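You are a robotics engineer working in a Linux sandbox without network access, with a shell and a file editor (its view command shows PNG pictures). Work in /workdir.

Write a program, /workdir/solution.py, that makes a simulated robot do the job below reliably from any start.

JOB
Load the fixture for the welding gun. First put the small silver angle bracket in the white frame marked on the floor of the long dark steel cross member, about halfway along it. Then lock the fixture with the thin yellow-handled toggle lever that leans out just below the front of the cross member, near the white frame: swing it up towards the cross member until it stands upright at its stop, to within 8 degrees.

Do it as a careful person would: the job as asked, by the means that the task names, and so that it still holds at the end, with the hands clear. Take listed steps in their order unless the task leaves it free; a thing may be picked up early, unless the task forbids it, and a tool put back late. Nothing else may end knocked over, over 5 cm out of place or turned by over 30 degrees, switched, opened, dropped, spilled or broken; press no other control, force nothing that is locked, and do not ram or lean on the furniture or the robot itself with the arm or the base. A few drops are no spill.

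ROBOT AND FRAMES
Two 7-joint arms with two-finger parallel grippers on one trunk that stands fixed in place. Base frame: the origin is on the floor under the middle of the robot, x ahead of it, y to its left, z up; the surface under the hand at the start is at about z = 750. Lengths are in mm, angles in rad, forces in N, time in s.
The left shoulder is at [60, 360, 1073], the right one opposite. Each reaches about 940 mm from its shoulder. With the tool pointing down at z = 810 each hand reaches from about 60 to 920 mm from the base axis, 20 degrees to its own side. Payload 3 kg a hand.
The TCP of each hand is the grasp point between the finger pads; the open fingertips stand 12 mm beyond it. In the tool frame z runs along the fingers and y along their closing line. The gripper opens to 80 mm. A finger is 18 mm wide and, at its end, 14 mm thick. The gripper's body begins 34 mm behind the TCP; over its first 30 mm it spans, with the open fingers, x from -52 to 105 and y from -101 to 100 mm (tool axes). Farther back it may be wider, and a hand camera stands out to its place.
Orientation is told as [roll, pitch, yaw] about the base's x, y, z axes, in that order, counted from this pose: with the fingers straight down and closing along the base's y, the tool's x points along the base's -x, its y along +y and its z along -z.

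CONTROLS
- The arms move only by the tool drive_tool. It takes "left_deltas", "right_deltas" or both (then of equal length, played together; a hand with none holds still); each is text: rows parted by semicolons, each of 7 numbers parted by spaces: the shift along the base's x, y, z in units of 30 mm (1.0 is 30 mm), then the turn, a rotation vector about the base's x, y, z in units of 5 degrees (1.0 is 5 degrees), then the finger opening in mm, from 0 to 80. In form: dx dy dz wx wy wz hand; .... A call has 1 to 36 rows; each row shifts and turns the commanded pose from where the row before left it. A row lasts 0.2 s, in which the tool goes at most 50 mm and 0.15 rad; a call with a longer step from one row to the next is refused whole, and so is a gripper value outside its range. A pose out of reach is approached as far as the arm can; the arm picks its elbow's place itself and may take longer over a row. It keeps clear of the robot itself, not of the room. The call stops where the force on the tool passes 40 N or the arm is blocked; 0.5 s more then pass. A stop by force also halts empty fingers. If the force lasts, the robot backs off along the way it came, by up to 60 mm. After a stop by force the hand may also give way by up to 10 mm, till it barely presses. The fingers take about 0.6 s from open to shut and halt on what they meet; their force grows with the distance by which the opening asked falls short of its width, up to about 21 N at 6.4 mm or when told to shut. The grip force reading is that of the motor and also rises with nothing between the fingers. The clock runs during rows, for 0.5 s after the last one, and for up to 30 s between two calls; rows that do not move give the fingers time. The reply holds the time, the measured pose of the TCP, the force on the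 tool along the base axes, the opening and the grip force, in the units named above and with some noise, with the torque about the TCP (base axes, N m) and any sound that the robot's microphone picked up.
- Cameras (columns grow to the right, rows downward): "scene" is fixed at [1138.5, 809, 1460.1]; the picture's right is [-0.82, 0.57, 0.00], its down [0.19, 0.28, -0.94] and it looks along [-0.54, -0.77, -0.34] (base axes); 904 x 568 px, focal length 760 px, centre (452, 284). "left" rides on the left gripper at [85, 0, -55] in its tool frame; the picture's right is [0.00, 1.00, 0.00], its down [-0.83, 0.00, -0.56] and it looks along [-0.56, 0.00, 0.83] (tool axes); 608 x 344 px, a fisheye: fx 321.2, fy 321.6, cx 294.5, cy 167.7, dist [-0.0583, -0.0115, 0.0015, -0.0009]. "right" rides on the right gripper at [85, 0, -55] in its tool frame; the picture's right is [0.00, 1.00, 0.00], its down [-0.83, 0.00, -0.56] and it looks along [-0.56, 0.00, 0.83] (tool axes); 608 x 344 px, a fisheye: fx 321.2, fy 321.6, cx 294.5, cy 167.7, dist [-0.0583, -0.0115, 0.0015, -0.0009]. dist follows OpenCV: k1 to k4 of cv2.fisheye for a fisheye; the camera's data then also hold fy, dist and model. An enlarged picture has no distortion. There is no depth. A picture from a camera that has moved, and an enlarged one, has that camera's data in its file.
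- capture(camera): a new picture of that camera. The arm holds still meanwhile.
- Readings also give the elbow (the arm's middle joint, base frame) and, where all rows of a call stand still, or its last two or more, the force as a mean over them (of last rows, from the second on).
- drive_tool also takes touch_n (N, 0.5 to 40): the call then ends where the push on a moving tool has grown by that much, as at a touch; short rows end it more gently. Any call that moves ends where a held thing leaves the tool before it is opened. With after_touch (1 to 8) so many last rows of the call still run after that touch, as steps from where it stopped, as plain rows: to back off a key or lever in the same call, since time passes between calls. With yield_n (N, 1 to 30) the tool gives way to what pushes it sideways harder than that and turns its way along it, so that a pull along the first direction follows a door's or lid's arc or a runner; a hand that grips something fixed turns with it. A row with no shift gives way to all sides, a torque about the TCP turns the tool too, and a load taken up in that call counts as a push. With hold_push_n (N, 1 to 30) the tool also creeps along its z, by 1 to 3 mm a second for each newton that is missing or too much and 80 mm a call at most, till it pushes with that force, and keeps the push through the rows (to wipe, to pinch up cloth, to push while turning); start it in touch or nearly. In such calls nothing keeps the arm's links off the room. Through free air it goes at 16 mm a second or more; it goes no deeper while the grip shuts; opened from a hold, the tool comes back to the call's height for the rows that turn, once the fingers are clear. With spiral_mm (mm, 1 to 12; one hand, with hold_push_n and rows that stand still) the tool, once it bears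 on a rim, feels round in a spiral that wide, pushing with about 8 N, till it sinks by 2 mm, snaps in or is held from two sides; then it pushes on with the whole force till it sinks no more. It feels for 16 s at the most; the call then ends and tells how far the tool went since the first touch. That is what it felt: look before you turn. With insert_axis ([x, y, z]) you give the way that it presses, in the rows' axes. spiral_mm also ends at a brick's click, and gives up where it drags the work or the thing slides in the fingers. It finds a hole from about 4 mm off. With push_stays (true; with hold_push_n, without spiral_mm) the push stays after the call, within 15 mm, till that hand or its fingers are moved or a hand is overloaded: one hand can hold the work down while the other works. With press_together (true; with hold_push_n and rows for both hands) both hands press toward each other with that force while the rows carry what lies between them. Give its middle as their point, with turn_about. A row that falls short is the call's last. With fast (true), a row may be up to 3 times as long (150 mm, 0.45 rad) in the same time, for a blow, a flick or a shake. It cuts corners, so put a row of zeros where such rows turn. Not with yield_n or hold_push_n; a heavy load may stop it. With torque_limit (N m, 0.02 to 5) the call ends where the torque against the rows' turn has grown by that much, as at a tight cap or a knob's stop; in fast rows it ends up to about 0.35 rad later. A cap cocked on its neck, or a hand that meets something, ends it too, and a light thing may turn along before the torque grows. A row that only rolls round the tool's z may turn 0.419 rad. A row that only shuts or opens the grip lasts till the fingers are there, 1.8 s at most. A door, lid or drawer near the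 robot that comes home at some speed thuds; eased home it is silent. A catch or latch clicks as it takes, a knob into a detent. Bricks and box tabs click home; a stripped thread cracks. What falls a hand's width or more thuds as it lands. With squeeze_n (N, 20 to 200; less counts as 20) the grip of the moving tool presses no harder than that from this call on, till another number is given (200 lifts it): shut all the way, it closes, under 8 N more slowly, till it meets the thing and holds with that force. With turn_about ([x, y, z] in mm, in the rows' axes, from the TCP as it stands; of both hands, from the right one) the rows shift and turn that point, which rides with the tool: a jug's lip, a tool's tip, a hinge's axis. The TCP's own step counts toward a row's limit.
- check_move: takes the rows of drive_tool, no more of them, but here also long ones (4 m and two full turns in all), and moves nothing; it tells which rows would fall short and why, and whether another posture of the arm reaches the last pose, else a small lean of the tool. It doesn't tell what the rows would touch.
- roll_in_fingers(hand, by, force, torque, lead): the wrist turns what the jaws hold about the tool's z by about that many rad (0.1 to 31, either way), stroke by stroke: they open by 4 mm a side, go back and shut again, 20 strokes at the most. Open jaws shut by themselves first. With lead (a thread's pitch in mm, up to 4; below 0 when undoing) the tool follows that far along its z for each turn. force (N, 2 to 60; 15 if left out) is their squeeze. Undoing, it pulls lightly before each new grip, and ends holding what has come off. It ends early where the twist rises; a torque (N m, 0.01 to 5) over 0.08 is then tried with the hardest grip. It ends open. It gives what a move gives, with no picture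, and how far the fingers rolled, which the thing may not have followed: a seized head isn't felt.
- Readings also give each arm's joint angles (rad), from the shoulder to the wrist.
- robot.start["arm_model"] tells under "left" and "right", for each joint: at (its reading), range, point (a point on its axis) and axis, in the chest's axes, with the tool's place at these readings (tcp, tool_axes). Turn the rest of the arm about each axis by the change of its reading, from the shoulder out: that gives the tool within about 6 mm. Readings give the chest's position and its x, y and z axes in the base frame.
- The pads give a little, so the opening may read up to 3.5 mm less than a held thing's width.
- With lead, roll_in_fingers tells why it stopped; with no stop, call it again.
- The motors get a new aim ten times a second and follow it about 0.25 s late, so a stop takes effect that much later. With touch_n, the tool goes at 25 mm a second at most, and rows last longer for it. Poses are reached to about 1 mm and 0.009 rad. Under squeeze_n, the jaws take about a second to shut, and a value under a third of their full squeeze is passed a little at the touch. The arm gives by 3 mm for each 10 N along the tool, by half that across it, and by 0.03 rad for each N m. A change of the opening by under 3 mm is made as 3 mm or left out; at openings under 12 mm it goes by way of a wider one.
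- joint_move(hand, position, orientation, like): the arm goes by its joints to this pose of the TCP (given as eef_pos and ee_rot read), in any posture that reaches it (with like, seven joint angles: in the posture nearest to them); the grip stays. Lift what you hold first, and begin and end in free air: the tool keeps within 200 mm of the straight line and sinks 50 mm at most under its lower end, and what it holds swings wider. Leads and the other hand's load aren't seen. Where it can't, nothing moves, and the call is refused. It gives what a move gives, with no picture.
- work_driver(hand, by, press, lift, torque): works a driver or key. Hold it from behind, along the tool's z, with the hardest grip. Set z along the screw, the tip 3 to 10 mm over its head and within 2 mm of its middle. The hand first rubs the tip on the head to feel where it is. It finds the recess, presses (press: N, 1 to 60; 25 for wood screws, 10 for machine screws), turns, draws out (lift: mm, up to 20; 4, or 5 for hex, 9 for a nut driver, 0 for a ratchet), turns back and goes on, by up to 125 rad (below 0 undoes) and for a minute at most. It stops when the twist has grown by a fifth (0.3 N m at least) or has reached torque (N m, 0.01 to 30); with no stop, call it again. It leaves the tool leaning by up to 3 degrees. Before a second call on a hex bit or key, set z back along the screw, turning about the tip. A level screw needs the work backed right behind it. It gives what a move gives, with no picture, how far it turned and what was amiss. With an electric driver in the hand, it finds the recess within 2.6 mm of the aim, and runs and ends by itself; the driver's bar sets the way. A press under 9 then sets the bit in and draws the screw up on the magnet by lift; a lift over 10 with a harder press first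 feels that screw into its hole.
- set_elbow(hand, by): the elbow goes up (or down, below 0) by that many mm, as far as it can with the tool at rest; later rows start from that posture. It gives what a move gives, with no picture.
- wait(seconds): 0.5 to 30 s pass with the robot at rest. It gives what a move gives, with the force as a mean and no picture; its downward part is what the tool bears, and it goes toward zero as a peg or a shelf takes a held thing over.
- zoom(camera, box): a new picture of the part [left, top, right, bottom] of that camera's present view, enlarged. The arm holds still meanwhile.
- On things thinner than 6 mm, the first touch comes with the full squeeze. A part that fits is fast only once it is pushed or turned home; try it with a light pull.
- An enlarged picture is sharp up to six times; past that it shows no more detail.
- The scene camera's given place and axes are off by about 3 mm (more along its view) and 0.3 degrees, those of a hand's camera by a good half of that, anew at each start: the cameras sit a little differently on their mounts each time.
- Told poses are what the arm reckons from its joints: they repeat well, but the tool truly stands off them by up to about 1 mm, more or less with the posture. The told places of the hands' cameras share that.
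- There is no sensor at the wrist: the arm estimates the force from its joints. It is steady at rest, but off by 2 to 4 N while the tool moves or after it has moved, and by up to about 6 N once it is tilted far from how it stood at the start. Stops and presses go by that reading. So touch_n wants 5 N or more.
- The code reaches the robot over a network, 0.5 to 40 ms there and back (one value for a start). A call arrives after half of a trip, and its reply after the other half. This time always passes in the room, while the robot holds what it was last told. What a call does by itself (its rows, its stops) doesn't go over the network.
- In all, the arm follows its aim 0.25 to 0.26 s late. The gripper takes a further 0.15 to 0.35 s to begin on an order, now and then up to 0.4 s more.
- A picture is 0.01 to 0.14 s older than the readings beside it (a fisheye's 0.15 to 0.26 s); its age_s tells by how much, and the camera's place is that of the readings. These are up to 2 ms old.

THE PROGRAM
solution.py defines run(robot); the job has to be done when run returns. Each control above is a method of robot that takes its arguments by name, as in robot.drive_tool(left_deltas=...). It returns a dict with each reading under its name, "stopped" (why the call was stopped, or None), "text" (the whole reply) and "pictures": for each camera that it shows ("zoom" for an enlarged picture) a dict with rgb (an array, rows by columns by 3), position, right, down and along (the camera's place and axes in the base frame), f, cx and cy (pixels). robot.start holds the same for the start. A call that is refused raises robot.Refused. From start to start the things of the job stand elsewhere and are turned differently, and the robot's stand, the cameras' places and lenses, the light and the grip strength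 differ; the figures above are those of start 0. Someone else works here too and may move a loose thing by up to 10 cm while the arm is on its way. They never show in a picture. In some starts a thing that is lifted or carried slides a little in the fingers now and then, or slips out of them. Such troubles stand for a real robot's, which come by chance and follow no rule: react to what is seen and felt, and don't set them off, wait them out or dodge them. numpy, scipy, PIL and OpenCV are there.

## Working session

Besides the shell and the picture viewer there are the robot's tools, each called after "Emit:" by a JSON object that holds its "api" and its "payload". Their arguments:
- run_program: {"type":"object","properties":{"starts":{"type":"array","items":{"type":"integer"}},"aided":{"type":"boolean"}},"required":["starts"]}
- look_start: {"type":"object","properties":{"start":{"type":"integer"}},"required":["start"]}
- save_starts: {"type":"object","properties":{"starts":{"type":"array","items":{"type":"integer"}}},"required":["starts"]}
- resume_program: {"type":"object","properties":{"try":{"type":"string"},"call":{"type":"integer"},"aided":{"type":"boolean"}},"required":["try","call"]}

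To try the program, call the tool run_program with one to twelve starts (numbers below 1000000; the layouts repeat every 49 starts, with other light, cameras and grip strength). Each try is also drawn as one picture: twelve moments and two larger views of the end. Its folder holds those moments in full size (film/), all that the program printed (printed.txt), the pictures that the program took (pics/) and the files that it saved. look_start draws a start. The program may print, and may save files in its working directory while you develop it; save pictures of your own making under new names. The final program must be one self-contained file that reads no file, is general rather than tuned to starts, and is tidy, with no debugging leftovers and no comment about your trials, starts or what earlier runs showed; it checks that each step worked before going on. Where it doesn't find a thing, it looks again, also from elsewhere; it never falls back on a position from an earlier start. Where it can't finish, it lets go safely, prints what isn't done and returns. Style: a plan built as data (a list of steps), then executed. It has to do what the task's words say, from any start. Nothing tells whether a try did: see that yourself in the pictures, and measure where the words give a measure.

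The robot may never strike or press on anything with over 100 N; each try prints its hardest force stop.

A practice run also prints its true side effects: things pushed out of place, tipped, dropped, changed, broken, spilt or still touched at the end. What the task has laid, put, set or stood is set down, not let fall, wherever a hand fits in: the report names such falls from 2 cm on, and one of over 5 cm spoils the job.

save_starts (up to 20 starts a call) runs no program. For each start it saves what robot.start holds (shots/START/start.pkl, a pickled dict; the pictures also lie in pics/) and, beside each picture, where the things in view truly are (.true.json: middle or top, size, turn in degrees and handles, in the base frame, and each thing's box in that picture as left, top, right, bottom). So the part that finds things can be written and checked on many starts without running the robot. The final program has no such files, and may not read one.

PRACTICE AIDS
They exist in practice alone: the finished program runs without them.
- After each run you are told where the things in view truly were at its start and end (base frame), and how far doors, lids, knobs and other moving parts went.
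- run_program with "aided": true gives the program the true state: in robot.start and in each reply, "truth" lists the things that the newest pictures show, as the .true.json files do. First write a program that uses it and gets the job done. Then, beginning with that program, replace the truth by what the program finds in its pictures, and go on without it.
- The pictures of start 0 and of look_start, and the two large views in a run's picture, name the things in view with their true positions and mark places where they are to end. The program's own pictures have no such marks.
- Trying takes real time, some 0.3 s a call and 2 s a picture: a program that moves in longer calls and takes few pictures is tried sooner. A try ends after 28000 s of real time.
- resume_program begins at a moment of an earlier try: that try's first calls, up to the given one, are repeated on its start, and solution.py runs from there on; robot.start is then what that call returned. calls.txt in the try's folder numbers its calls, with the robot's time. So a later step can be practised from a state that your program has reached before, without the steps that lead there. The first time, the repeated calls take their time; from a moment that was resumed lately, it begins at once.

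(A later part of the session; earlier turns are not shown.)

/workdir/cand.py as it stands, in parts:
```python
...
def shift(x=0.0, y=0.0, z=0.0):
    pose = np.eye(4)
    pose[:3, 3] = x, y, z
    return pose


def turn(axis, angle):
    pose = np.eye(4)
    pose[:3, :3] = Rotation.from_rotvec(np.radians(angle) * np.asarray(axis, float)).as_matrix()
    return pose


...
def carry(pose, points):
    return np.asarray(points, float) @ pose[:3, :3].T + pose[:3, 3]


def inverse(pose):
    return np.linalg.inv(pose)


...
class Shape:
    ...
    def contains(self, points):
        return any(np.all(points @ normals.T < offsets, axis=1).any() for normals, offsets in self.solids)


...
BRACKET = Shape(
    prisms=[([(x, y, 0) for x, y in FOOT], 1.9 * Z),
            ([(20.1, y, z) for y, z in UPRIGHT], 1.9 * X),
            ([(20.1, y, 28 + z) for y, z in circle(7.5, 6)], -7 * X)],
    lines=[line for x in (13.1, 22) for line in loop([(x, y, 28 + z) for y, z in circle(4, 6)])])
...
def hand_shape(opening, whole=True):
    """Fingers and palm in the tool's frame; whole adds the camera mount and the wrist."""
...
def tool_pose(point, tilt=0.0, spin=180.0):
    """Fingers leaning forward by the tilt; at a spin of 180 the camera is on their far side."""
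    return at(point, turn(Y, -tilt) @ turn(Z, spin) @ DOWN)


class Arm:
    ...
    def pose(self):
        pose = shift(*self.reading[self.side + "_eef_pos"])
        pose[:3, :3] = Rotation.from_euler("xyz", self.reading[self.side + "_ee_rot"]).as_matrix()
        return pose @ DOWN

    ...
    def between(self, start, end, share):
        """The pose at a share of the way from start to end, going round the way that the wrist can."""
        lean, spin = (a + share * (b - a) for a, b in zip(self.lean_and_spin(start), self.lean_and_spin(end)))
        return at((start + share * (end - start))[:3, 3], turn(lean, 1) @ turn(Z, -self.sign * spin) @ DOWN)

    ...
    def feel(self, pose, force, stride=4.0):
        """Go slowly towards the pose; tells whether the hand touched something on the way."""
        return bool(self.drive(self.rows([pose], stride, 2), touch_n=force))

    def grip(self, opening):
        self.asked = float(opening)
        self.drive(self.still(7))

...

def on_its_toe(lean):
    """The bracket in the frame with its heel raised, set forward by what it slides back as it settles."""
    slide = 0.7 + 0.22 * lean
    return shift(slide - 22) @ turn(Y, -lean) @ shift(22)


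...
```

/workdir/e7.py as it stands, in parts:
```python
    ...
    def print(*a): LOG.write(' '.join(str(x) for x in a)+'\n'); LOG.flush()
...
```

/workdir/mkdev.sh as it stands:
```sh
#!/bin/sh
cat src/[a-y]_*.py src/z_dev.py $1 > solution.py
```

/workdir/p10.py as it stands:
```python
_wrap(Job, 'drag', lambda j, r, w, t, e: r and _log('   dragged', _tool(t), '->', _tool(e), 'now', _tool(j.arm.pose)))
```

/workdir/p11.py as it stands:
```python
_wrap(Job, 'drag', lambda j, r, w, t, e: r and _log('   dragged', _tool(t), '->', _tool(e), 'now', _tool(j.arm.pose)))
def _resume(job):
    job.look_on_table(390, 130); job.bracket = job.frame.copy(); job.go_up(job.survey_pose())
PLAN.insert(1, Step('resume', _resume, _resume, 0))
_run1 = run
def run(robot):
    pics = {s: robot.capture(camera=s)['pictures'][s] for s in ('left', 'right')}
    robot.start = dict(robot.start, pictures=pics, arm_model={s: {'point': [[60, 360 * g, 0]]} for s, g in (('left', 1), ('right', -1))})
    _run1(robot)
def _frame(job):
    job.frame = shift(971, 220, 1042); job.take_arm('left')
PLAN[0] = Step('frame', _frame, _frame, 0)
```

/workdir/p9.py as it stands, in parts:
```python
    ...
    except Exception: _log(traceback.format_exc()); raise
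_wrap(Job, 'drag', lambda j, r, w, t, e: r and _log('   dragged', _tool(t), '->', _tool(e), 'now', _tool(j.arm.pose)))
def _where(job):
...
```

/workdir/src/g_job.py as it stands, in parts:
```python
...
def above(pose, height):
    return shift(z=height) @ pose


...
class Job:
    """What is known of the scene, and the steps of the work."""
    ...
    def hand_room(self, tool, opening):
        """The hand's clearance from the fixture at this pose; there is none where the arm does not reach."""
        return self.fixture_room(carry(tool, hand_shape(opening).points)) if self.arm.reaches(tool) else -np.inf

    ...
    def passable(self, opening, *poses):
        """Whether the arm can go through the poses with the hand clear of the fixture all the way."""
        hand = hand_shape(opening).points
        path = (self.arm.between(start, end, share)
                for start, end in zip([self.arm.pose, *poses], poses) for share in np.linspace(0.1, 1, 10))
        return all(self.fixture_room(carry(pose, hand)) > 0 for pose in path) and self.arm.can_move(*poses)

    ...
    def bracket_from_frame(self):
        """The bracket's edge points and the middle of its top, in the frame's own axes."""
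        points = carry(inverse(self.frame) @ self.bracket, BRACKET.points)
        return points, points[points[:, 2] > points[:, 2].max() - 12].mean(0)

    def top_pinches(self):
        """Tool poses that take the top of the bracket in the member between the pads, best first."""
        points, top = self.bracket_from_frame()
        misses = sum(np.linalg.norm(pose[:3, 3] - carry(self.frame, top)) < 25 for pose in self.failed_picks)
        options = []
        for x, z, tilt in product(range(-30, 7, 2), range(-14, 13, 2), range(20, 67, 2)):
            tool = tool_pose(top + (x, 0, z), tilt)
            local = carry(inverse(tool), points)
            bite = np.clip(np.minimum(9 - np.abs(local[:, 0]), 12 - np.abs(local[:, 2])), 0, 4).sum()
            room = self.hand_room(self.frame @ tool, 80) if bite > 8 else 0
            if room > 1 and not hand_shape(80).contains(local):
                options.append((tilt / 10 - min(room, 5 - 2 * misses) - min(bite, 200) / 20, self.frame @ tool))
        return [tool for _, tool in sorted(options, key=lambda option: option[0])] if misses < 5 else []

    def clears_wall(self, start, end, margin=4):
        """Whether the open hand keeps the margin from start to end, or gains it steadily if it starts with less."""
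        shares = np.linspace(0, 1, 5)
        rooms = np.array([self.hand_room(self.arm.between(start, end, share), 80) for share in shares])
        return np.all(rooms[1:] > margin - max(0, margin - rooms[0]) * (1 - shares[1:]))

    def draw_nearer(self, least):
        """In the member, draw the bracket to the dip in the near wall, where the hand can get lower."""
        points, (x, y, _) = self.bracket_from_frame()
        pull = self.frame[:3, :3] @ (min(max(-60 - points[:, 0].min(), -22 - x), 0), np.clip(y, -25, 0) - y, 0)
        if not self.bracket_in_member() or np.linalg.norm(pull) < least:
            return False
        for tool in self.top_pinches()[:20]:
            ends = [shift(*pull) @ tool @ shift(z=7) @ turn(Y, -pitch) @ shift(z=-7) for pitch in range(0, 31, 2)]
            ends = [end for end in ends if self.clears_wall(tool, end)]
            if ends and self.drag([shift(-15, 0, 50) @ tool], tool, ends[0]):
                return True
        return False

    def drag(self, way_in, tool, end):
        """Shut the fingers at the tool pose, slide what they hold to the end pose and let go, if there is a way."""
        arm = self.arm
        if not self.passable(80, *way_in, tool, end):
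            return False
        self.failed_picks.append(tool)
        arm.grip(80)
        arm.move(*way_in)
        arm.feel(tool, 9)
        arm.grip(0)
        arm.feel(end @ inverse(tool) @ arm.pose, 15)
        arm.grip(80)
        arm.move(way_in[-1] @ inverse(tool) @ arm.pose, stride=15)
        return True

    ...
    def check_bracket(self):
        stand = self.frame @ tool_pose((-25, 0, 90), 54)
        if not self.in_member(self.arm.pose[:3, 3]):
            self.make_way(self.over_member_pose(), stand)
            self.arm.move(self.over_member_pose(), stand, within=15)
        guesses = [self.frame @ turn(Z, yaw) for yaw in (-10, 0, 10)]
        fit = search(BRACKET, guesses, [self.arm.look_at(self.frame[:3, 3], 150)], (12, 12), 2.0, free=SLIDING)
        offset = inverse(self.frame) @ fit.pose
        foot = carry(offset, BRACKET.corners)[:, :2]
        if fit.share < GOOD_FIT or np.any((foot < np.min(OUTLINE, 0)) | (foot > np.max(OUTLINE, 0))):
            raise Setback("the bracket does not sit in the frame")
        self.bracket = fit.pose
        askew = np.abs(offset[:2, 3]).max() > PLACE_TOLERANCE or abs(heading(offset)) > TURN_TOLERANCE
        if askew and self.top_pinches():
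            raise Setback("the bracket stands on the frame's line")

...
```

```bash
cd /workdir && python - <<'EOF'
p='src/g_job.py'; s=open(p).read()
old=s[s.index("    def top_pinches(self):"):s.index("    def clears_wall(")]
new='''    def top_pinches(self):
        """Tool poses that take the top of the bracket in the member between the pads, with its width, best first."""
        points, top = self.bracket_from_frame()
        misses = sum(np.linalg.norm(pose[:3, 3] - carry(self.frame, top)) < 25 for pose in self.failed_picks)
        options = []
        for x, z, tilt in product(range(-30, 7, 2), range(-14, 11), range(20, 67, 2)):
            tool = tool_pose(top + (x, 0, z), tilt)
            local = carry(inverse(tool), points)
            width, bite = pad_contact(local)
            room = self.hand_room(self.frame @ tool, 80) if bite > 4 else 0
            if room > 0.5 and not hand_shape(80).contains(local):
                options.append((tilt / 10 - min(room, 3 - misses) - min(bite, 24) / 3, self.frame @ tool, width))
        return [option[1:] for option in sorted(options, key=lambda option: option[0])] if misses < 5 else []

'''
s=s.replace(old,new)
old=s[s.index("        for tool in self.top_pinches()[:20]:"):s.index("        arm = self.arm\n        if not self.passable(80")]
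new='''        for tool, width in self.top_pinches()[:20]:
            ends = [shift(*pull) @ tool @ shift(z=7) @ turn(Y, -pitch) @ shift(z=-7) for pitch in range(0, 31, 2)]
            ends = [end for end in ends if self.clears_wall(tool, end)]
            if ends and self.drag([shift(-15, 0, 50) @ tool], tool, ends[0], width - 6 if width > 20 else 0):
                return True
        return False

    def drag(self, way_in, tool, end, opening=0):
        """Close the fingers at the tool pose, slide what they hold to the end pose and let go, if there is a way."""
'''
s=s.replace(old,new)
old='''        arm.feel(tool, 9)
        arm.grip(0)
        arm.feel(end'''
new='''        arm.feel(tool, 9)
        arm.grip(opening)
        arm.feel(end'''
assert old in s; s=s.replace(old,new)
open(p,'w').write(s)
p='src/f_grips.py'; s=open(p).read()
old='''def on_its_toe(lean):'''
new='''def pad_contact(points):
    """How wide the points (in the tool's frame) are between the pads, and how well both pads cover the outermost."""
    depth = np.minimum(9 - np.abs(points[:, 0]), 12 - np.abs(points[:, 2]))
    across, depth = points[depth > 0, 1], np.minimum(depth[depth > 0], 4)
    if len(across) == 0:
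        return 0.0, 0.0
    return np.ptp(across), min(depth[across > across.max() - 1].sum(), depth[across < across.min() + 1].sum())


def on_its_toe(lean):'''
s=s.replace(old,new)
open(p,'w').write(s)
EOF
cat src/[a-y]_*.py > cand.py
cat > m2.py <<'EOF'
import pickle, sys, types, time, numpy as np
exec(open('cand.py').read())
start = pickle.load(open('shots/0/start.pkl', 'rb'))
job = Job(types.SimpleNamespace(start=start)); job.arm = job.arms['left']
job.table = types.SimpleNamespace(height=lambda p: np.full(len(p), 750.0))
got = []
job.drag = lambda way, tool, end, o: got.append((tool, end, o)) or True
def rel(t):
    p = inverse(job.frame) @ t; return '(%.0f,%.0f t%.0f r%.1f)' % (p[0, 3], p[2, 3], np.degrees(np.arctan2(p[0, 2], -p[2, 2])), job.hand_room(t, 80))
for fy in (220, 420, 170):
    job.frame = shift(970, fy, 1044.5); print('fy', fy)
    for dx, yaw in ((-30, 0), (-20, 0), (-10, 0), (-10, 15), (-5, 0), (-5, 8), (0, 0), (5, 0), (10, 0), (-20, 45), (-20, 90)):
        job.bracket = job.frame @ shift(dx) @ turn(Z, yaw); t0 = time.time(); got.clear()
        job.draw_nearer(8)
        print(dx, yaw, 'rake', [rel(t) for t in got[0][:2]] + ['w %.1f bite %.1f' % pad_contact(carry(inverse(got[0][0]) @ job.bracket, BRACKET.points)), round(got[0][2])] if got else None, '%.1fs' % (time.time() - t0))
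EOF
time python m2.py
```

```text
fy 220
-30 0 rake ['(-16,34 t40 r3.2)', '(-24,35 t38 r11.1)', 'w 50.0 bite 28.2', 44] 4.1s
-20 0 rake ['(-2,40 t46 r2.0)', '(-20,41 t44 r7.1)', 'w 50.0 bite 23.0', 44] 2.0s
-10 0 rake None 2.7s
-10 15 rake None 2.6s
-5 0 rake ['(11,43 t54 r5.2)', '(-21,45 t38 r18.3)', 'w 50.0 bite 10.0', 44] 2.6s
-5 8 rake None 3.1s
0 0 rake ['(16,44 t58 r4.7)', '(-20,46 t38 r19.7)', 'w 50.0 bite 7.1', 44] 3.4s
5 0 rake None 1.3s
10 0 rake None 1.2s
-20 45 rake ['(-16,31 t38 r2.7)', '(-27,32 t36 r7.0)', 'w 28.8 bite 10.1', 23] 3.0s
-20 90 rake ['(-46,33 t28 r4.6)', '(-48,33 t28 r4.6)', 'w 1.9 bite 28.1', 0] 8.2s
fy 420
-30 0 rake ['(-16,29 t36 r3.1)', '(-24,30 t34 r9.1)', 'w 50.0 bite 31.1', 44] 4.4s
-20 0 rake ['(-6,34 t40 r3.2)', '(-24,35 t38 r11.1)', 'w 50.0 bite 28.2', 44] 3.4s
-10 0 rake ['(8,36 t46 r7.8)', '(-19,37 t36 r11.6)', 'w 50.0 bite 36.2', 44] 4.7s
-10 15 rake None 3.7s
-5 0 rake ['(11,36 t48 r6.8)', '(-21,38 t34 r15.7)', 'w 50.0 bite 30.3', 44] 3.3s
-5 8 rake None 2.4s
0 0 rake ['(16,37 t50 r9.9)', '(-21,39 t34 r16.9)', 'w 50.0 bite 28.0', 44] 2.2s
5 0 rake ['(21,36 t54 r5.8)', '(-20,38 t34 r16.2)', 'w 50.0 bite 32.9', 44] 1.9s
10 0 rake None 3.4s
-20 45 rake None 3.2s
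-20 90 rake ['(-48,31 t26 r3.8)', '(-50,32 t24 r5.1)', 'w 1.9 bite 25.5', 0] 9.9s
fy 170
-30 0 rake ['(-12,40 t46 r2.0)', '(-20,41 t44 r7.1)', 'w 50.0 bite 23.0', 44] 1.7s
-20 0 rake None 2.5s
-10 0 rake None 3.0s
-10 15 rake None 2.2s
-5 0 rake None 1.5s
-5 8 rake None 1.2s
0 0 rake None 1.1s
5 0 rake None 1.1s
10 0 rake None 1.1s
-20 45 rake ['(-16,36 t42 r2.8)', '(-27,36 t42 r5.2)', 'w 27.9 bite 6.0', 22] 1.6s
-20 90 rake ['(-46,35 t32 r4.1)', '(-48,35 t32 r4.1)', 'w 1.9 bite 26.5', 0] 7.7s
real	1m43.542s
user	1m19.084s
sys	0m0.210s
```

```bash
cd /workdir && cat > m5.py <<'EOF'
exec(open('m2.py').read().split('for fy in')[0])
for fy, dx, yaw in ((220, -10, 0), (220, -5, 8), (420, -10, 15), (420, -20, 45), (170, -20, 0)):
    job.frame = shift(970, fy, 1044.5); job.bracket = job.frame @ shift(dx) @ turn(Z, yaw)
    P = job.top_pinches(); print(fy, dx, yaw, len(P))
    points, (x, y, _) = job.bracket_from_frame()
    pull = job.frame[:3, :3] @ (min(max(-60 - points[:, 0].min(), -22 - x), 0), np.clip(y, -25, 0) - y, 0)
    for tool, w in P[:2]:
        print('  ', rel(tool), pad_contact(carry(inverse(tool) @ job.bracket, BRACKET.points)), pull.round())
        for pitch in range(4, 25, 4):
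            end = shift(*pull) @ tool @ shift(z=7) @ turn(Y, -pitch) @ shift(z=-7)
            print('      ', pitch, np.round([job.hand_room(job.arm.between(tool, end, s), 80) for s in np.linspace(0, 1, 5)], 1))
EOF
python m5.py
```

```text
220 -10 0 65
   (6,38 t50 r2.6) (np.float64(50.0), np.float64(24.81778445266997)) [-28.  -0.   0.]
       4 [ 2.6 -2.7 -2.2 -1.   4.8]
       8 [ 2.6 -1.4  0.3  2.9  9.6]
       12 [ 2.6 -0.1  2.9  6.8 13. ]
       16 [ 2.6  1.2 -inf -inf -inf]
       20 [ 2.6 -inf -inf -inf -inf]
       24 [ 2.6 -inf -inf -inf -inf]
   (8,40 t52 r3.5) (np.float64(50.0), np.float64(22.569737854555484)) [-28.  -0.   0.]
       4 [ 3.5 -1.5 -2.6 -1.4  0.9]
       8 [ 3.5 -0.2 -0.1  2.5  6. ]
       12 [ 3.5  1.2  2.5  6.4 11.1]
       16 [ 3.5  2.5  5.1 -inf -inf]
       20 [ 3.5 -inf -inf -inf -inf]
       24 [ 3.5 -inf -inf -inf -inf]
220 -5 8 6
   (13,42 t56 r2.8) (np.float64(49.77783232890263), np.float64(4.74244973208404)) [-31.  -3.   0.]
       4 [ 2.8 -0.  -5.4 -4.1 -2.8]
       8 [ 2.8  1.4 -2.8 -0.3  2.3]
       12 [ 2.8  2.8 -0.3  3.6  7.5]
       16 [ 2.8  4.3  2.3  7.5 12.7]
       20 [ 2.8  5.7  4.9 -inf -inf]
       24 [ 2.8  7.1 -inf -inf -inf]
   (13,41 t56 r1.8) (np.float64(49.77783232890263), np.float64(7.310417284945366)) [-31.  -3.   0.]
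       4 [ 1.8 -1.  -6.4 -5.1 -3.8]
       8 [ 1.8  0.4 -3.8 -1.3  1.3]
       12 [ 1.8  1.8 -1.3  2.6  6.5]
       16 [ 1.8  3.3  1.3  6.5 11.7]
       20 [ 1.8  4.7  3.9 -inf -inf]
       24 [ 1.8  6.1 -inf -inf -inf]
420 -10 15 93
   (9,32 t46 r3.8) (np.float64(48.788047500148195), np.float64(23.94859769319747)) [-24.  -5.   0.]
       4 [ 3.8 -0.2 -3.4 -2.1 -0.8]
       8 [ 3.8  1.2 -0.8  1.7  4.3]
       12 [ 3.8  2.6 -inf -inf -inf]
       16 [ 3.8 -inf -inf -inf -inf]
       20 [ 3.8 -inf -inf -inf -inf]
       24 [ 3.8 -inf -inf -inf -inf]
   (9,31 t46 r2.8) (np.float64(48.788047500148195), np.float64(27.14803899420325)) [-24.  -5.   0.]
       4 [ 2.8 -1.2 -4.4 -3.1 -1.8]
       8 [ 2.8  0.2 -1.8  0.7  3.3]
       12 [ 2.8  1.6 -inf -inf -inf]
       16 [ 2.8 -inf -inf -inf -inf]
       20 [ 2.8 -inf -inf -inf -inf]
       24 [ 2.8 -inf -inf -inf -inf]
420 -20 45 139
   (-28,25 t32 r6.0) (np.float64(1.3435028842544376), np.float64(20.120602947164045)) [-11. -14.   0.]
       4 [ 6.   2.4 -1.2 -3.8 -3.2]
       8 [ 6.   5.4 -inf -inf -inf]
       12 [  6. -inf -inf -inf -inf]
       16 [  6. -inf -inf -inf -inf]
       20 [  6. -inf -inf -inf -inf]
       24 [  6. -inf -inf -inf -inf]
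   (-28,26 t32 r7.0) (np.float64(1.9798989873223256), np.float64(20.096394542303848)) [-11. -14.   0.]
       4 [ 7.   3.4 -0.2 -2.8 -2.2]
       8 [ 7.   6.4 -inf -inf -inf]
       12 [  7. -inf -inf -inf -inf]
       16 [  7. -inf -inf -inf -inf]
       20 [  7. -inf -inf -inf -inf]
       24 [  7. -inf -inf -inf -inf]
170 -20 0 0
```

```bash
cd /workdir && python - <<'EOF'
p='src/g_job.py'; s=open(p).read()
old=s[s.index("    def clears_wall("):s.index("    def draw_nearer(")]
new='''    def least_room(self, start, end):
        return min(self.hand_room(self.arm.between(start, end, share), 80) for share in np.linspace(0.2, 1, 5))

'''
s=s.replace(old,new)
old='''            ends = [shift(*pull) @ tool @ shift(z=7) @ turn(Y, -pitch) @ shift(z=-7) for pitch in range(0, 31, 2)]
            ends = [end for end in ends if self.clears_wall(tool, end)]
'''
new='''            ends = [shift(*pull) @ above(tool, 7) @ turn(Y, -pitch) for pitch in range(0, 31, 2)]
            ends = [end for end in ends if self.least_room(tool, end) > 2]
'''
assert old in s; s=s.replace(old,new)
s=s.replace("for tool, width in self.top_pinches()[:20]:","for tool, width in self.top_pinches()[:40]:")
open(p,'w').write(s)
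EOF
cat src/[a-y]_*.py > cand.py; time python m2.py
```

```text
fy 220
-30 0 rake ['(-16,34 t40 r3.2)', '(-24,41 t40 r15.7)', 'w 50.0 bite 28.2', 44] 3.4s
-20 0 rake ['(-2,40 t46 r2.0)', '(-20,47 t46 r11.6)', 'w 50.0 bite 23.0', 44] 2.0s
-10 0 rake ['(6,38 t50 r2.6)', '(-22,45 t38 r20.5)', 'w 50.0 bite 24.8', 44] 2.1s
-10 15 rake ['(9,38 t52 r1.5)', '(-15,45 t40 r14.2)', 'w 48.8 bite 6.1', 43] 3.0s
-5 0 rake ['(11,40 t54 r2.2)', '(-22,47 t38 r22.5)', 'w 50.0 bite 19.8', 44] 1.6s
-5 8 rake ['(13,42 t56 r2.8)', '(-18,49 t44 r13.4)', 'w 49.8 bite 4.7', 44] 2.8s
0 0 rake ['(16,40 t58 r0.7)', '(-22,47 t38 r22.5)', 'w 50.0 bite 19.9', 44] 1.7s
5 0 rake None 2.1s
10 0 rake None 2.0s
-20 45 rake ['(-30,32 t34 r7.2)', '(-41,39 t34 r6.9)', 'w 2.0 bite 12.6', 0] 2.8s
-20 90 rake ['(-48,32 t28 r3.6)', '(-50,39 t28 r10.5)', 'w 1.9 bite 24.3', 0] 6.4s
fy 420
-30 0 rake ['(-16,29 t36 r3.1)', '(-24,36 t36 r15.1)', 'w 50.0 bite 31.1', 44] 5.0s
-20 0 rake ['(-6,34 t40 r3.2)', '(-24,41 t40 r15.7)', 'w 50.0 bite 28.2', 44] 3.8s
-10 0 rake ['(4,34 t44 r4.9)', '(-24,41 t34 r20.9)', 'w 50.0 bite 28.4', 44] 3.9s
-10 15 rake ['(9,32 t46 r3.8)', '(-15,39 t36 r13.1)', 'w 48.8 bite 23.9', 43] 4.2s
-5 0 rake ['(9,32 t46 r3.8)', '(-24,39 t34 r18.9)', 'w 50.0 bite 32.0', 44] 3.1s
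-5 8 rake ['(13,32 t48 r4.5)', '(-18,39 t36 r13.1)', 'w 49.8 bite 33.3', 44] 2.2s
0 0 rake ['(14,35 t50 r6.2)', '(-24,42 t34 r21.9)', 'w 50.0 bite 27.0', 44] 2.5s
5 0 rake ['(19,34 t52 r5.4)', '(-24,41 t34 r20.9)', 'w 50.0 bite 29.6', 44] 1.6s
10 0 rake ['(24,34 t56 r3.5)', '(-24,41 t36 r20.1)', 'w 50.0 bite 30.9', 44] 2.1s
-20 45 rake ['(-28,27 t32 r8.0)', '(-39,34 t30 r4.4)', 'w 2.0 bite 20.0', 0] 2.0s
-20 90 rake ['(-48,31 t26 r3.8)', '(-50,38 t26 r10.2)', 'w 1.9 bite 25.5', 0] 8.7s
fy 170
-30 0 rake ['(-12,40 t46 r2.0)', '(-20,47 t46 r11.6)', 'w 50.0 bite 23.0', 44] 4.6s
-20 0 rake None 4.0s
-10 0 rake None 2.2s
-10 15 rake None 1.5s
-5 0 rake None 2.4s
-5 8 rake None 1.8s
0 0 rake None 2.4s
5 0 rake None 1.7s
10 0 rake None 1.4s
-20 45 rake ['(-32,34 t36 r3.7)', '(-43,41 t34 r8.9)', 'w 2.0 bite 6.3', 0] 3.2s
-20 90 rake ['(-46,34 t32 r3.1)', '(-48,41 t32 r10.1)', 'w 1.9 bite 27.6', 0] 8.3s
real	1m44.242s
user	1m13.051s
sys	0m0.178s
```

```bash
cd /workdir && sed -i 's/lambda j, r, w, t, e:/lambda j, r, w, t, e, *o:/' p9.py p10.py p11.py && sed -i 's/^SEED, N, RANGE = .*/SEED, N, RANGE = 3, 4, (0.8, 1.4)/' p9.py && ./mkdev.sh p9.py && python - <<'EOF'
import json
for n in range(49):
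    d = json.load(open(f'shots/{n}/pics/000_scene.true.json')); d = d if isinstance(d, list) else d.get('things', d)
    f = [t for t in d if 'frame' in t['name']][0]; f = f.get('top') or f.get('centre')
    print(n, int(f[1]), end='; ')
EOF
```

```text
0 220; 1 320; 2 220; 3 270; 4 270; 5 220; 6 220; 7 420; 8 220; 9 220; 10 220; 11 220; 12 220; 13 220; 14 220; 15 270; 16 270; 17 320; 18 220; 19 220; 20 220; 21 320; 22 270; 23 170; 24 220; 25 -180; 26 320; 27 220; 28 320; 29 220; 30 220; 31 220; 32 220; 33 320; 34 220; 35 220; 36 420; 37 170; 38 220; 39 220; 40 320; 41 220; 42 220; 43 170; 44 220; 45 320; 46 220; 47 220; 48 220; 
```

Emit:
{"api": "run_program", "payload": {"starts": [0,3386], "aided": true}}

```text
start 0: the program ran to its end; ended at 368 s after 167 calls; force stops 0; side effects: none; picture: runs/052_start0/film.png
truly, at the start (base frame, mm): reinforcing bracket middle [320.0, -85.0, 775.0], turned -90.0 degrees; white frame in the cross member top [970.0, 220.0, 1043.0], turned -90.0 degrees; yellow toggle lever middle [779.0, 116.0, 992.0], turned to 60.0 degrees (shut 0.0, open 60.0)
truly, at the end (base frame, mm): reinforcing bracket middle [972.0, 219.0, 1065.0], turned -90.0 degrees; white frame in the cross member top [970.0, 220.0, 1043.0], turned -90.0 degrees; yellow toggle lever middle [779.0, 116.0, 992.0], turned to 60.0 degrees (shut 0.0, open 60.0)
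truly, parts that move: yellow toggle lever turns from 0 (shut) to 60 (open) degrees: 60 at the start, 60 to 60 on the way, 60 at the end; green weld button slides from 0 (shut) to 4 (open) mm: -0 at the start, -0 to -0 on the way, -0 at the end; white jaw button slides from 0 (shut) to 4 (open) mm: -0 at the start, -0 to -0 on the way, -0 at the end; inner left clamp arm turns from -3 (shut) to 100 (open) degrees: -0.4 at the start, -0.4 to -0.4 on the way, -0.4 at the end; clamp switch turns from 0 (shut) to 60 (open) degrees: 0 at the start, 0 to 0 on the way, 0 at the end; blue reset button slides from 0 (shut) to 4 (open) mm: -0 at the start, -0 to -0 on the way, -0 at the end; weld switch turns from 0 (shut) to 60 (open) degrees: 0 at the start, 0 to 0 on the way, 0 at the end; zero count button slides from 0 (shut) to 4 (open) mm: -0 at the start, -0 to -0 on the way, -0 at the end

start 3386: the program ran to its end; ended at 238 s after 99 calls; force stops 0; side effects: none; picture: runs/052_start3386/film.png
truly, at the start (base frame, mm): reinforcing bracket middle [320.0, 27.0, 775.0], turned -90.0 degrees; white frame in the cross member top [970.0, 220.0, 1043.0], turned -90.0 degrees; yellow toggle lever middle [779.0, 116.0, 992.0], turned to 60.0 degrees (shut 0.0, open 60.0)
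truly, at the end (base frame, mm): reinforcing bracket middle [957.0, 307.0, 1065.0], turned -90.0 degrees; white frame in the cross member top [970.0, 220.0, 1043.0], turned -90.0 degrees; yellow toggle lever middle [779.0, 116.0, 992.0], turned to 60.0 degrees (shut 0.0, open 60.0)
truly, parts that move: yellow toggle lever turns from 0 (shut) to 60 (open) degrees: 60 at the start, 60 to 60 on the way, 60 at the end; inner left clamp arm turns from -3 (shut) to 100 (open) degrees: -0.4 at the start, -0.4 to -0.4 on the way, -0.4 at the end; clamp switch turns from 0 (shut) to 60 (open) degrees: 0 at the start, 0 to 0 on the way, 0 at the end; blue reset button slides from 0 (shut) to 4 (open) mm: -0 at the start, -0 to -0 on the way, -0 at the end; upper electrode arm turns from -11 (shut) to 4 (open) degrees: 0 at the start, 0 to 0 on the way, 0 at the end; inner right clamp arm turns from -3 (shut) to 100 (open) degrees: -0.4 at the start, -0.4 to -0.4 on the way, -0.4 at the end; outer left clamp arm turns from -3 (shut) to 100 (open) degrees: -0.4 at the start, -0.4 to -0.4 on the way, -0.4 at the end
```

```bash
cd /workdir; for d in runs/052_*; do echo == $d; awk '$1>66' $d/log.txt | grep -v -E 'search|legs|track|held \[' | cut -c1-200 | head -60; done
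```

```text
== runs/052_start0
  92.4 == fetch_bracket ok  [0.6, -0.6, -0.0, 2.6, -0.7, 0.6, -2.2] (64s real)
  92.4   check: left hand would fall short: row 3 (row 3: the arm is stretched; short by 4.0 mm and 0.0 rad; another posture of the arm reaches the last pose)
 103.5 == carry_to_frame ok [ 970.7  218.2 1044.7] y-0.0 0.84 [0.1, 0.6, 0.1, 1.2, -0.5, 0.4, -2.6] (21s real)
 118.9 == put_aside ok  [0.6, -0.7, 0.1, 2.4, -0.2, 1.1, -2.4] (8s real)
 124.2 == check_bracket the bracket does not sit in the frame  last fit [963.6, 217.6, 1066.7] t0.0 y-90.2 0.29 | true [955.0, 219.0, 1065.0] t0 y-91.0 [0.1, 0.8, 0.1, 1.0, -0.5, 0.4, -2.6] (7s real)
 134.6 == put_aside ok  [0.6, -0.7, 0.1, 2.4, -0.2, 1.1, -2.4] (8s real)
 143.0 found [955.8, 217.7, 1064.7] t1.2 y-90.6 | true [955.0, 219.0, 1065.0] t0 y-91.0
 188.8    dragged [975.0, 218.0, 1085.0] lean[-0.0, -50.0] spin180 -> [952.0, 218.0, 1092.0] lean[-0.0, -42.0] spin180 now [937.0, 218.0, 1141.0] lean[0.0, -42.0] spin180
 194.3 found [925.6, 217.0, 1065.4] t1.3 y-90.6 | true [925.0, 219.0, 1065.0] t0 y-91.0
 194.3 route [943.0, 217.0, 1082.0] lean[-1.0, -44.0] spin179 w 50 -> [972.0, 218.0, 1126.0] lean[-0.0, -55.0] spin180 1 1 cost 2.5
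 237.9 == fetch_bracket ok  [0.1, 1.0, 0.2, 0.8, -0.5, 0.4, -2.7] (178s real)
 237.9 == carry_to_frame ok [ 970.7  218.2 1044.7] y-0.0 0.74 [0.1, 1.0, 0.2, 0.8, -0.5, 0.4, -2.7] (0s real)
 248.9 let go [982.0, 219.0, 1086.0] lean[-0.0, -55.0] spin180 aim [982.5, 219.2, 1089.3]
 250.8 == set_in_frame ok  [0.1, 1.0, 0.2, 0.8, -0.5, 0.5, -2.7] (20s real)
 250.8 == check_bracket ok  [0.1, 1.0, 0.2, 0.8, -0.5, 0.5, -2.7] (2s real)
 250.8 ## 0 u 0.89 [955.0, 219.0, 1065.0] t0 y-91.0 ok 132s ['et does not sit in the frame'] [972.0, 219.0, 1065.0] t0 y-90.0
 256.4 found [973.0, 217.8, 1063.1] t0.6 y-90.4 | true [972.0, 219.0, 1065.0] t0 y-90.0
 256.4 slid False [913.0, 258.0, 1180.0] lean[0.0, -54.0] spin180
 256.4 == fetch_bracket the hand cannot get at the bracket  last fit [973.3, 217.9, 1062.6] t90.4 y89.7 0.47 | true [972.0, 219.0, 1065.0] t0 y-90.0 [-0.0, 0.6, 0.2, 1.3, -0.5, 0.4, -2.7] (55s real)
 296.1 == put_aside ok  [0.5, -0.7, 0.1, 2.4, -0.2, 1.1, -2.4] (21s real)
 304.5 found [972.6, 218.0, 1064.1] t1.0 y-90.2 | true [972.0, 219.0, 1065.0] t0 y-90.0
 304.5 slid False [912.0, 258.0, 1180.0] lean[-0.0, -54.0] spin180
 304.5 == fetch_bracket the hand cannot get at the bracket  last fit [973.2, 217.7, 1062.6] t90.7 y89.8 0.45 | true [972.0, 219.0, 1065.0] t0 y-90.0 [-0.0, 0.6, 0.2, 1.3, -0.5, 0.3, -2.7] (25s real)
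 331.0 == put_aside ok  [0.5, -0.7, 0.1, 2.4, -0.2, 1.1, -2.4] (14s real)
 339.4 found [972.4, 217.8, 1064.8] t1.3 y-90.2 | true [972.0, 219.0, 1065.0] t0 y-90.0
 339.4 slid False [913.0, 258.0, 1180.0] lean[-0.0, -54.0] spin180
 339.4 == fetch_bracket the hand cannot get at the bracket  last fit [973.0, 217.3, 1063.0] t90.9 y89.6 0.46 | true [972.0, 219.0, 1065.0] t0 y-90.0 [-0.0, 0.6, 0.2, 1.3, -0.5, 0.3, -2.7] (28s real)
 368.5 == put_aside ok  [0.5, -0.7, 0.1, 2.4, -0.2, 1.1, -2.4] (15s real)
 368.5 ## take out False ['nd cannot get at the bracket', 'nd cannot get at the bracket', 'nd cannot get at the bracket']
== runs/052_start3386
  78.5 == put_aside ok  [0.5, -0.7, 0.1, 2.4, -0.2, 1.1, -2.4] (9s real)
  83.8 == check_bracket the bracket does not sit in the frame  last fit [962.7, 222.0, 1067.3] t0.0 y-89.8 0.22 | true [957.0, 307.0, 1065.0] t0 y-90.0 [0.1, 0.8, 0.1, 1.1, -0.5, 0.4, -2.6] (9s real)
  94.1 == put_aside ok  [0.5, -0.7, 0.1, 2.4, -0.2, 1.1, -2.4] (11s real)
 102.4 found [956.4, 305.8, 1065.7] t0.5 y-90.7 | true [957.0, 307.0, 1065.0] t0 y-90.0
 102.4 slid False [911.0, 258.0, 1180.0] lean[-0.0, -54.0] spin180
 102.4 == fetch_bracket the hand cannot get at the bracket  last fit [956.6, 306.3, 1065.2] t90.8 y88.8 0.46 | true [957.0, 307.0, 1065.0] t0 y-90.0 [-0.0, 0.6, 0.2, 1.3, -0.5, 0.3, -2.7] (58s real)
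 142.0 == put_aside ok  [0.5, -0.7, 0.1, 2.4, -0.2, 1.1, -2.4] (32s real)
 150.3 found [956.2, 305.8, 1065.9] t0.6 y-90.6 | true [957.0, 307.0, 1065.0] t0 y-90.0
 150.3 slid False [911.0, 259.0, 1180.0] lean[-0.0, -54.0] spin180
 150.3 == fetch_bracket the hand cannot get at the bracket  last fit [956.4, 306.4, 1065.8] t90.9 y88.9 0.46 | true [957.0, 307.0, 1065.0] t0 y-90.0 [-0.0, 0.6, 0.2, 1.3, -0.5, 0.3, -2.7] (58s real)
 189.9 == put_aside ok  [0.5, -0.7, 0.1, 2.4, -0.2, 1.1, -2.4] (29s real)
 198.2 found [956.4, 305.9, 1065.6] t0.5 y-90.7 | true [957.0, 307.0, 1065.0] t0 y-90.0
 198.2 slid False [910.0, 258.0, 1180.0] lean[-0.0, -54.0] spin180
 198.2 == fetch_bracket the hand cannot get at the bracket  last fit [956.7, 306.5, 1064.9] t90.8 y88.9 0.47 | true [957.0, 307.0, 1065.0] t0 y-90.0 [-0.0, 0.6, 0.2, 1.3, -0.5, 0.3, -2.7] (52s real)
 237.9 == put_aside ok  [0.5, -0.7, 0.1, 2.4, -0.2, 1.1, -2.4] (31s real)
 237.9 ## 0 u 1.18 [963.0, 220.0, 1065.0] t0 y-90.0 FAILED 159s ['et does not sit in the frame', 'nd cannot get at the bracket', 'nd cannot get at the bracket', 'nd cannot get at the bracket'] [957.0,
```

```bash
cd /workdir && python - <<'EOF'
p='src/g_job.py'; s=open(p).read()
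s=s.replace("    def top_pinches(self):","    def top_pinches(self, least_bite):")
s=s.replace("if bite > 4 else 0","if bite > least_bite else 0")
s=s.replace("in self.top_pinches()[:40]:","in self.top_pinches(1)[:40]:")
s=s.replace("if askew and self.top_pinches():","if askew and self.top_pinches(8):")
open(p,'w').write(s)
EOF
cat src/[a-y]_*.py > cand.py
cat > m6.py <<'EOF'
exec(open('m2.py').read().split('for fy in')[0])
for fy, dx, dy, yaw in ((220, 2, 0, 0), (220, 6, 0, 0), (220, 10, 0, 0), (220, -13, 87, 0), (220, -13, -87, 0), (220, -30, 60, 0), (170, -20, 0, 0), (170, -10, 0, 0), (170, -5, 0, 0)):
    job.frame = shift(970, fy, 1044.5); job.bracket = job.frame @ shift(dx, dy) @ turn(Z, yaw); got.clear()
    job.draw_nearer(8)
    print(fy, dx, dy, yaw, 'rake', [rel(t) for t in got[0][:2]] + ['w %.1f bite %.1f' % pad_contact(carry(inverse(got[0][0]) @ job.bracket, BRACKET.points)), round(got[0][2])] if got else len(job.top_pinches(1)))
EOF
python m6.py; grep -n -E " (29[0-9])\.[0-9] s" runs/052_start0/calls.txt;  grep -n -E " (14[0-3])\.[0-9] s" runs/052_start3386/calls.txt
```

```text
220 2 0 0 rake ['(16,42 t58 r2.7)', '(-24,49 t42 r20.1)', 'w 50.0 bite 6.3', 44]
220 6 0 0 rake ['(20,48 t64 r1.8)', '(-24,55 t50 r17.9)', 'w 44.6 bite 1.4', 39]
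220 10 0 0 rake 1
220 -13 87 0 rake 0
220 -13 -87 0 rake 0
220 -30 60 0 rake 0
170 -20 0 0 rake ['(-16,39 t44 r3.4)', '(-34,46 t44 r7.3)', 'w 8.7 bite 2.6', 0]
170 -10 0 0 rake ['(2,48 t56 r1.6)', '(-26,55 t44 r22.7)', 'w 37.4 bite 1.1', 31]
170 -5 0 0 rake 0
135:135 291.9 s drive_tool
136:136 291.9 s check_move
137:137 294.0 s drive_tool
138:138 294.8 s joint_move
139:139 296.1 s drive_tool
140:140 298.1 s drive_tool
141:141 298.1 s check_move
69:69 140.7 s joint_move
70:70 142.0 s drive_tool
71:71 143.9 s drive_tool
72:72 143.9 s check_move
```

```bash
cd /workdir && sed -i 's/^SEED, N, RANGE = .*/SEED, N, RANGE = 4, 2, (0.8, 1.3)/' p9.py && ./mkdev.sh p9.py
```

```text
(no output)
```

Emit:
{"api": "run_program", "payload": {"starts": [23,25,0,1967], "aided": true}}

```text
start 23: the program ran to its end; ended at 250 s after 113 calls; force stops 0; side effects: reinforcing bracket was let fall 4 cm into its place; picture: runs/053_start23/film.png
truly, at the start (base frame, mm): reinforcing bracket middle [320.0, -53.0, 775.0], turned -90.0 degrees; white frame in the cross member top [970.0, 170.0, 1043.0], turned -90.0 degrees; yellow toggle lever middle [779.0, 66.0, 992.0], turned to 60.0 degrees (shut 0.0, open 60.0)
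truly, at the end (base frame, mm): reinforcing bracket middle [965.0, 169.0, 1065.0], turned -89.0 degrees; white frame in the cross member top [970.0, 170.0, 1043.0], turned -90.0 degrees; yellow toggle lever middle [779.0, 66.0, 992.0], turned to 60.0 degrees (shut 0.0, open 60.0)
truly, parts that move: yellow toggle lever turns from 0 (shut) to 60 (open) degrees: 60 at the start, 60 to 60 on the way, 60 at the end; green weld button slides from 0 (shut) to 4 (open) mm: -0 at the start, -0 to -0 on the way, -0 at the end; white jaw button slides from 0 (shut) to 4 (open) mm: -0 at the start, -0 to -0 on the way, -0 at the end; inner left clamp arm turns from -3 (shut) to 100 (open) degrees: -0.4 at the start, -0.4 to -0.4 on the way, -0.4 at the end; clamp switch turns from 0 (shut) to 60 (open) degrees: 0 at the start, 0 to 0 on the way, 0 at the end; blue reset button slides from 0 (shut) to 4 (open) mm: -0 at the start, -0 to -0 on the way, -0 at the end; upper electrode arm turns from -11 (shut) to 4 (open) degrees: 0 at the start, 0 to 0 on the way, 0 at the end; inner right clamp arm turns from -3 (shut) to 100 (open) degrees: -0.4 at the start, -0.4 to -0.4 on the way, -0.4 at the end

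start 25: the program ran to its end; ended at 873 s after 286 calls; force stops 0; side effects: reinforcing bracket was let fall 3 cm into its place; picture: runs/053_start25/film.png
truly, at the start (base frame, mm): reinforcing bracket middle [274.0, -300.0, 775.0], turned -90.0 degrees; white frame in the cross member top [970.0, -180.0, 1043.0], turned -90.0 degrees; yellow toggle lever middle [779.0, -284.0, 992.0], turned to 60.0 degrees (shut 0.0, open 60.0)
truly, at the end (base frame, mm): reinforcing bracket middle [952.0, -217.0, 1065.0], turned -1.0 degrees; white frame in the cross member top [970.0, -180.0, 1043.0], turned -90.0 degrees; yellow toggle lever middle [779.0, -284.0, 992.0], turned to 60.0 degrees (shut 0.0, open 60.0)
truly, parts that move: yellow toggle lever turns from 0 (shut) to 60 (open) degrees: 60 at the start, 60 to 60 on the way, 60 at the end; outer left clamp arm turns from -3 (shut) to 100 (open) degrees: -0.4 at the start, -0.4 to -0.4 on the way, -0.4 at the end; inner left clamp arm turns from -3 (shut) to 100 (open) degrees: -0.4 at the start, -0.4 to -0.4 on the way, -0.4 at the end; green weld button slides from 0 (shut) to 4 (open) mm: -0 at the start, -0 to -0 on the way, -0 at the end; white jaw button slides from 0 (shut) to 4 (open) mm: -0 at the start, -0 to -0 on the way, -0 at the end; inner right clamp arm turns from -3 (shut) to 100 (open) degrees: -0.4 at the start, -0.4 to -0.4 on the way, -0.4 at the end; upper electrode arm turns from -11 (shut) to 4 (open) degrees: 0 at the start, 0 to 0 on the way, 0 at the end; green cooling water valve turns from 0 (shut) to 90 (open) degrees: 0 at the start, 0 to 0 on the way, 0 at the end

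start 0: the program ran to its end; ended at 391 s after 200 calls; force stops 0; side effects: none; picture: runs/053_start0/film.png
truly, at the start (base frame, mm): reinforcing bracket middle [320.0, -85.0, 775.0], turned -90.0 degrees; white frame in the cross member top [970.0, 220.0, 1043.0], turned -90.0 degrees; yellow toggle lever middle [779.0, 116.0, 992.0], turned to 60.0 degrees (shut 0.0, open 60.0)
truly, at the end (base frame, mm): reinforcing bracket middle [971.0, 220.0, 1065.0], turned -90.0 degrees; white frame in the cross member top [970.0, 220.0, 1043.0], turned -90.0 degrees; yellow toggle lever middle [779.0, 116.0, 992.0], turned to 60.0 degrees (shut 0.0, open 60.0); steel cross member middle [970.0, 200.0, 1070.0], turned -90.0 degrees; white jaw button middle [1107.0, 278.0, 1295.0], slid to -0.0 (shut 0.0, open 4.0); green weld button middle [1096.0, 301.0, 1295.0], slid to -0.0 (shut 0.0, open 4.0); upper electrode arm middle [1237.0, 181.0, 1172.0], turned to 0.0 degrees (shut -11.0, open 4.0); inner left clamp arm middle [1043.0, 506.0, 1121.0], turned to -0.4 degrees (shut -3.0, open 100.0); inner right clamp arm middle [1042.0, -103.0, 1120.0], turned to -0.4 degrees (shut -3.0, open 100.0); outer left clamp arm middle [1034.0, 660.0, 1113.0], turned to -0.4 degrees (shut -3.0, open 100.0)
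truly, parts that move: yellow toggle lever turns from 0 (shut) to 60 (open) degrees: 60 at the start, 60 to 60 on the way, 60 at the end; green weld button slides from 0 (shut) to 4 (open) mm: -0 at the start, -0 to -0 on the way, -0 at the end; white jaw button slides from 0 (shut) to 4 (open) mm: -0 at the start, -0 to -0 on the way, -0 at the end; inner left clamp arm turns from -3 (shut) to 100 (open) degrees: -0.4 at the start, -0.4 to -0.4 on the way, -0.4 at the end; clamp switch turns from 0 (shut) to 60 (open) degrees: 0 at the start, 0 to 0 on the way, 0 at the end; blue reset button slides from 0 (shut) to 4 (open) mm: -0 at the start, -0 to -0 on the way, -0 at the end; weld switch turns from 0 (shut) to 60 (open) degrees: 0 at the start, 0 to 0 on the way, 0 at the end; zero count button slides from 0 (shut) to 4 (open) mm: -0 at the start, -0 to -0 on the way, -0 at the end

start 1967: the program ran to its end; ended at 595 s after 353 calls; force stops 0; side effects: none; picture: runs/053_start1967/film.png
truly, at the start (base frame, mm): reinforcing bracket middle [251.0, 300.0, 775.0], turned -90.0 degrees; white frame in the cross member top [970.0, 420.0, 1043.0], turned -90.0 degrees; yellow toggle lever middle [779.0, 316.0, 992.0], turned to 60.0 degrees (shut 0.0, open 60.0)
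truly, at the end (base frame, mm): reinforcing bracket middle [971.0, 420.0, 1065.0], turned -90.0 degrees; white frame in the cross member top [970.0, 420.0, 1043.0], turned -90.0 degrees; yellow toggle lever middle [779.0, 316.0, 992.0], turned to 60.0 degrees (shut 0.0, open 60.0); steel cross member middle [970.0, 400.0, 1070.0], turned -90.0 degrees; white jaw button middle [1107.0, 478.0, 1295.0], slid to -0.0 (shut 0.0, open 4.0); green weld button middle [1096.0, 501.0, 1295.0], slid to -0.0 (shut 0.0, open 4.0); upper electrode arm middle [1237.0, 381.0, 1172.0], turned to 0.0 degrees (shut -11.0, open 4.0); inner left clamp arm middle [1043.0, 706.0, 1121.0], turned to -0.4 degrees (shut -3.0, open 100.0); inner right clamp arm middle [1042.0, 97.0, 1120.0], turned to -0.4 degrees (shut -3.0, open 100.0); outer left clamp arm middle [1034.0, 860.0, 1113.0], turned to -0.4 degrees (shut -3.0, open 100.0)
truly, parts that move: yellow toggle lever turns from 0 (shut) to 60 (open) degrees: 60 at the start, 60 to 60 on the way, 60 at the end; inner right clamp arm turns from -3 (shut) to 100 (open) degrees: -0.4 at the start, -0.4 to -0.4 on the way, -0.4 at the end; white jaw button slides from 0 (shut) to 4 (open) mm: -0 at the start, -0 to -0 on the way, -0 at the end; green weld button slides from 0 (shut) to 4 (open) mm: -0 at the start, -0 to -0 on the way, -0 at the end; clamp switch turns from 0 (shut) to 60 (open) degrees: 0 at the start, 0 to 0 on the way, 0 at the end; blue reset button slides from 0 (shut) to 4 (open) mm: -0 at the start, -0 to -0 on the way, -0 at the end; weld switch turns from 0 (shut) to 60 (open) degrees: 0 at the start, 0 to 0 on the way, 0 at the end; zero count button slides from 0 (shut) to 4 (open) mm: -0 at the start, -0 to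 -0 on the way, -0 at the end
```

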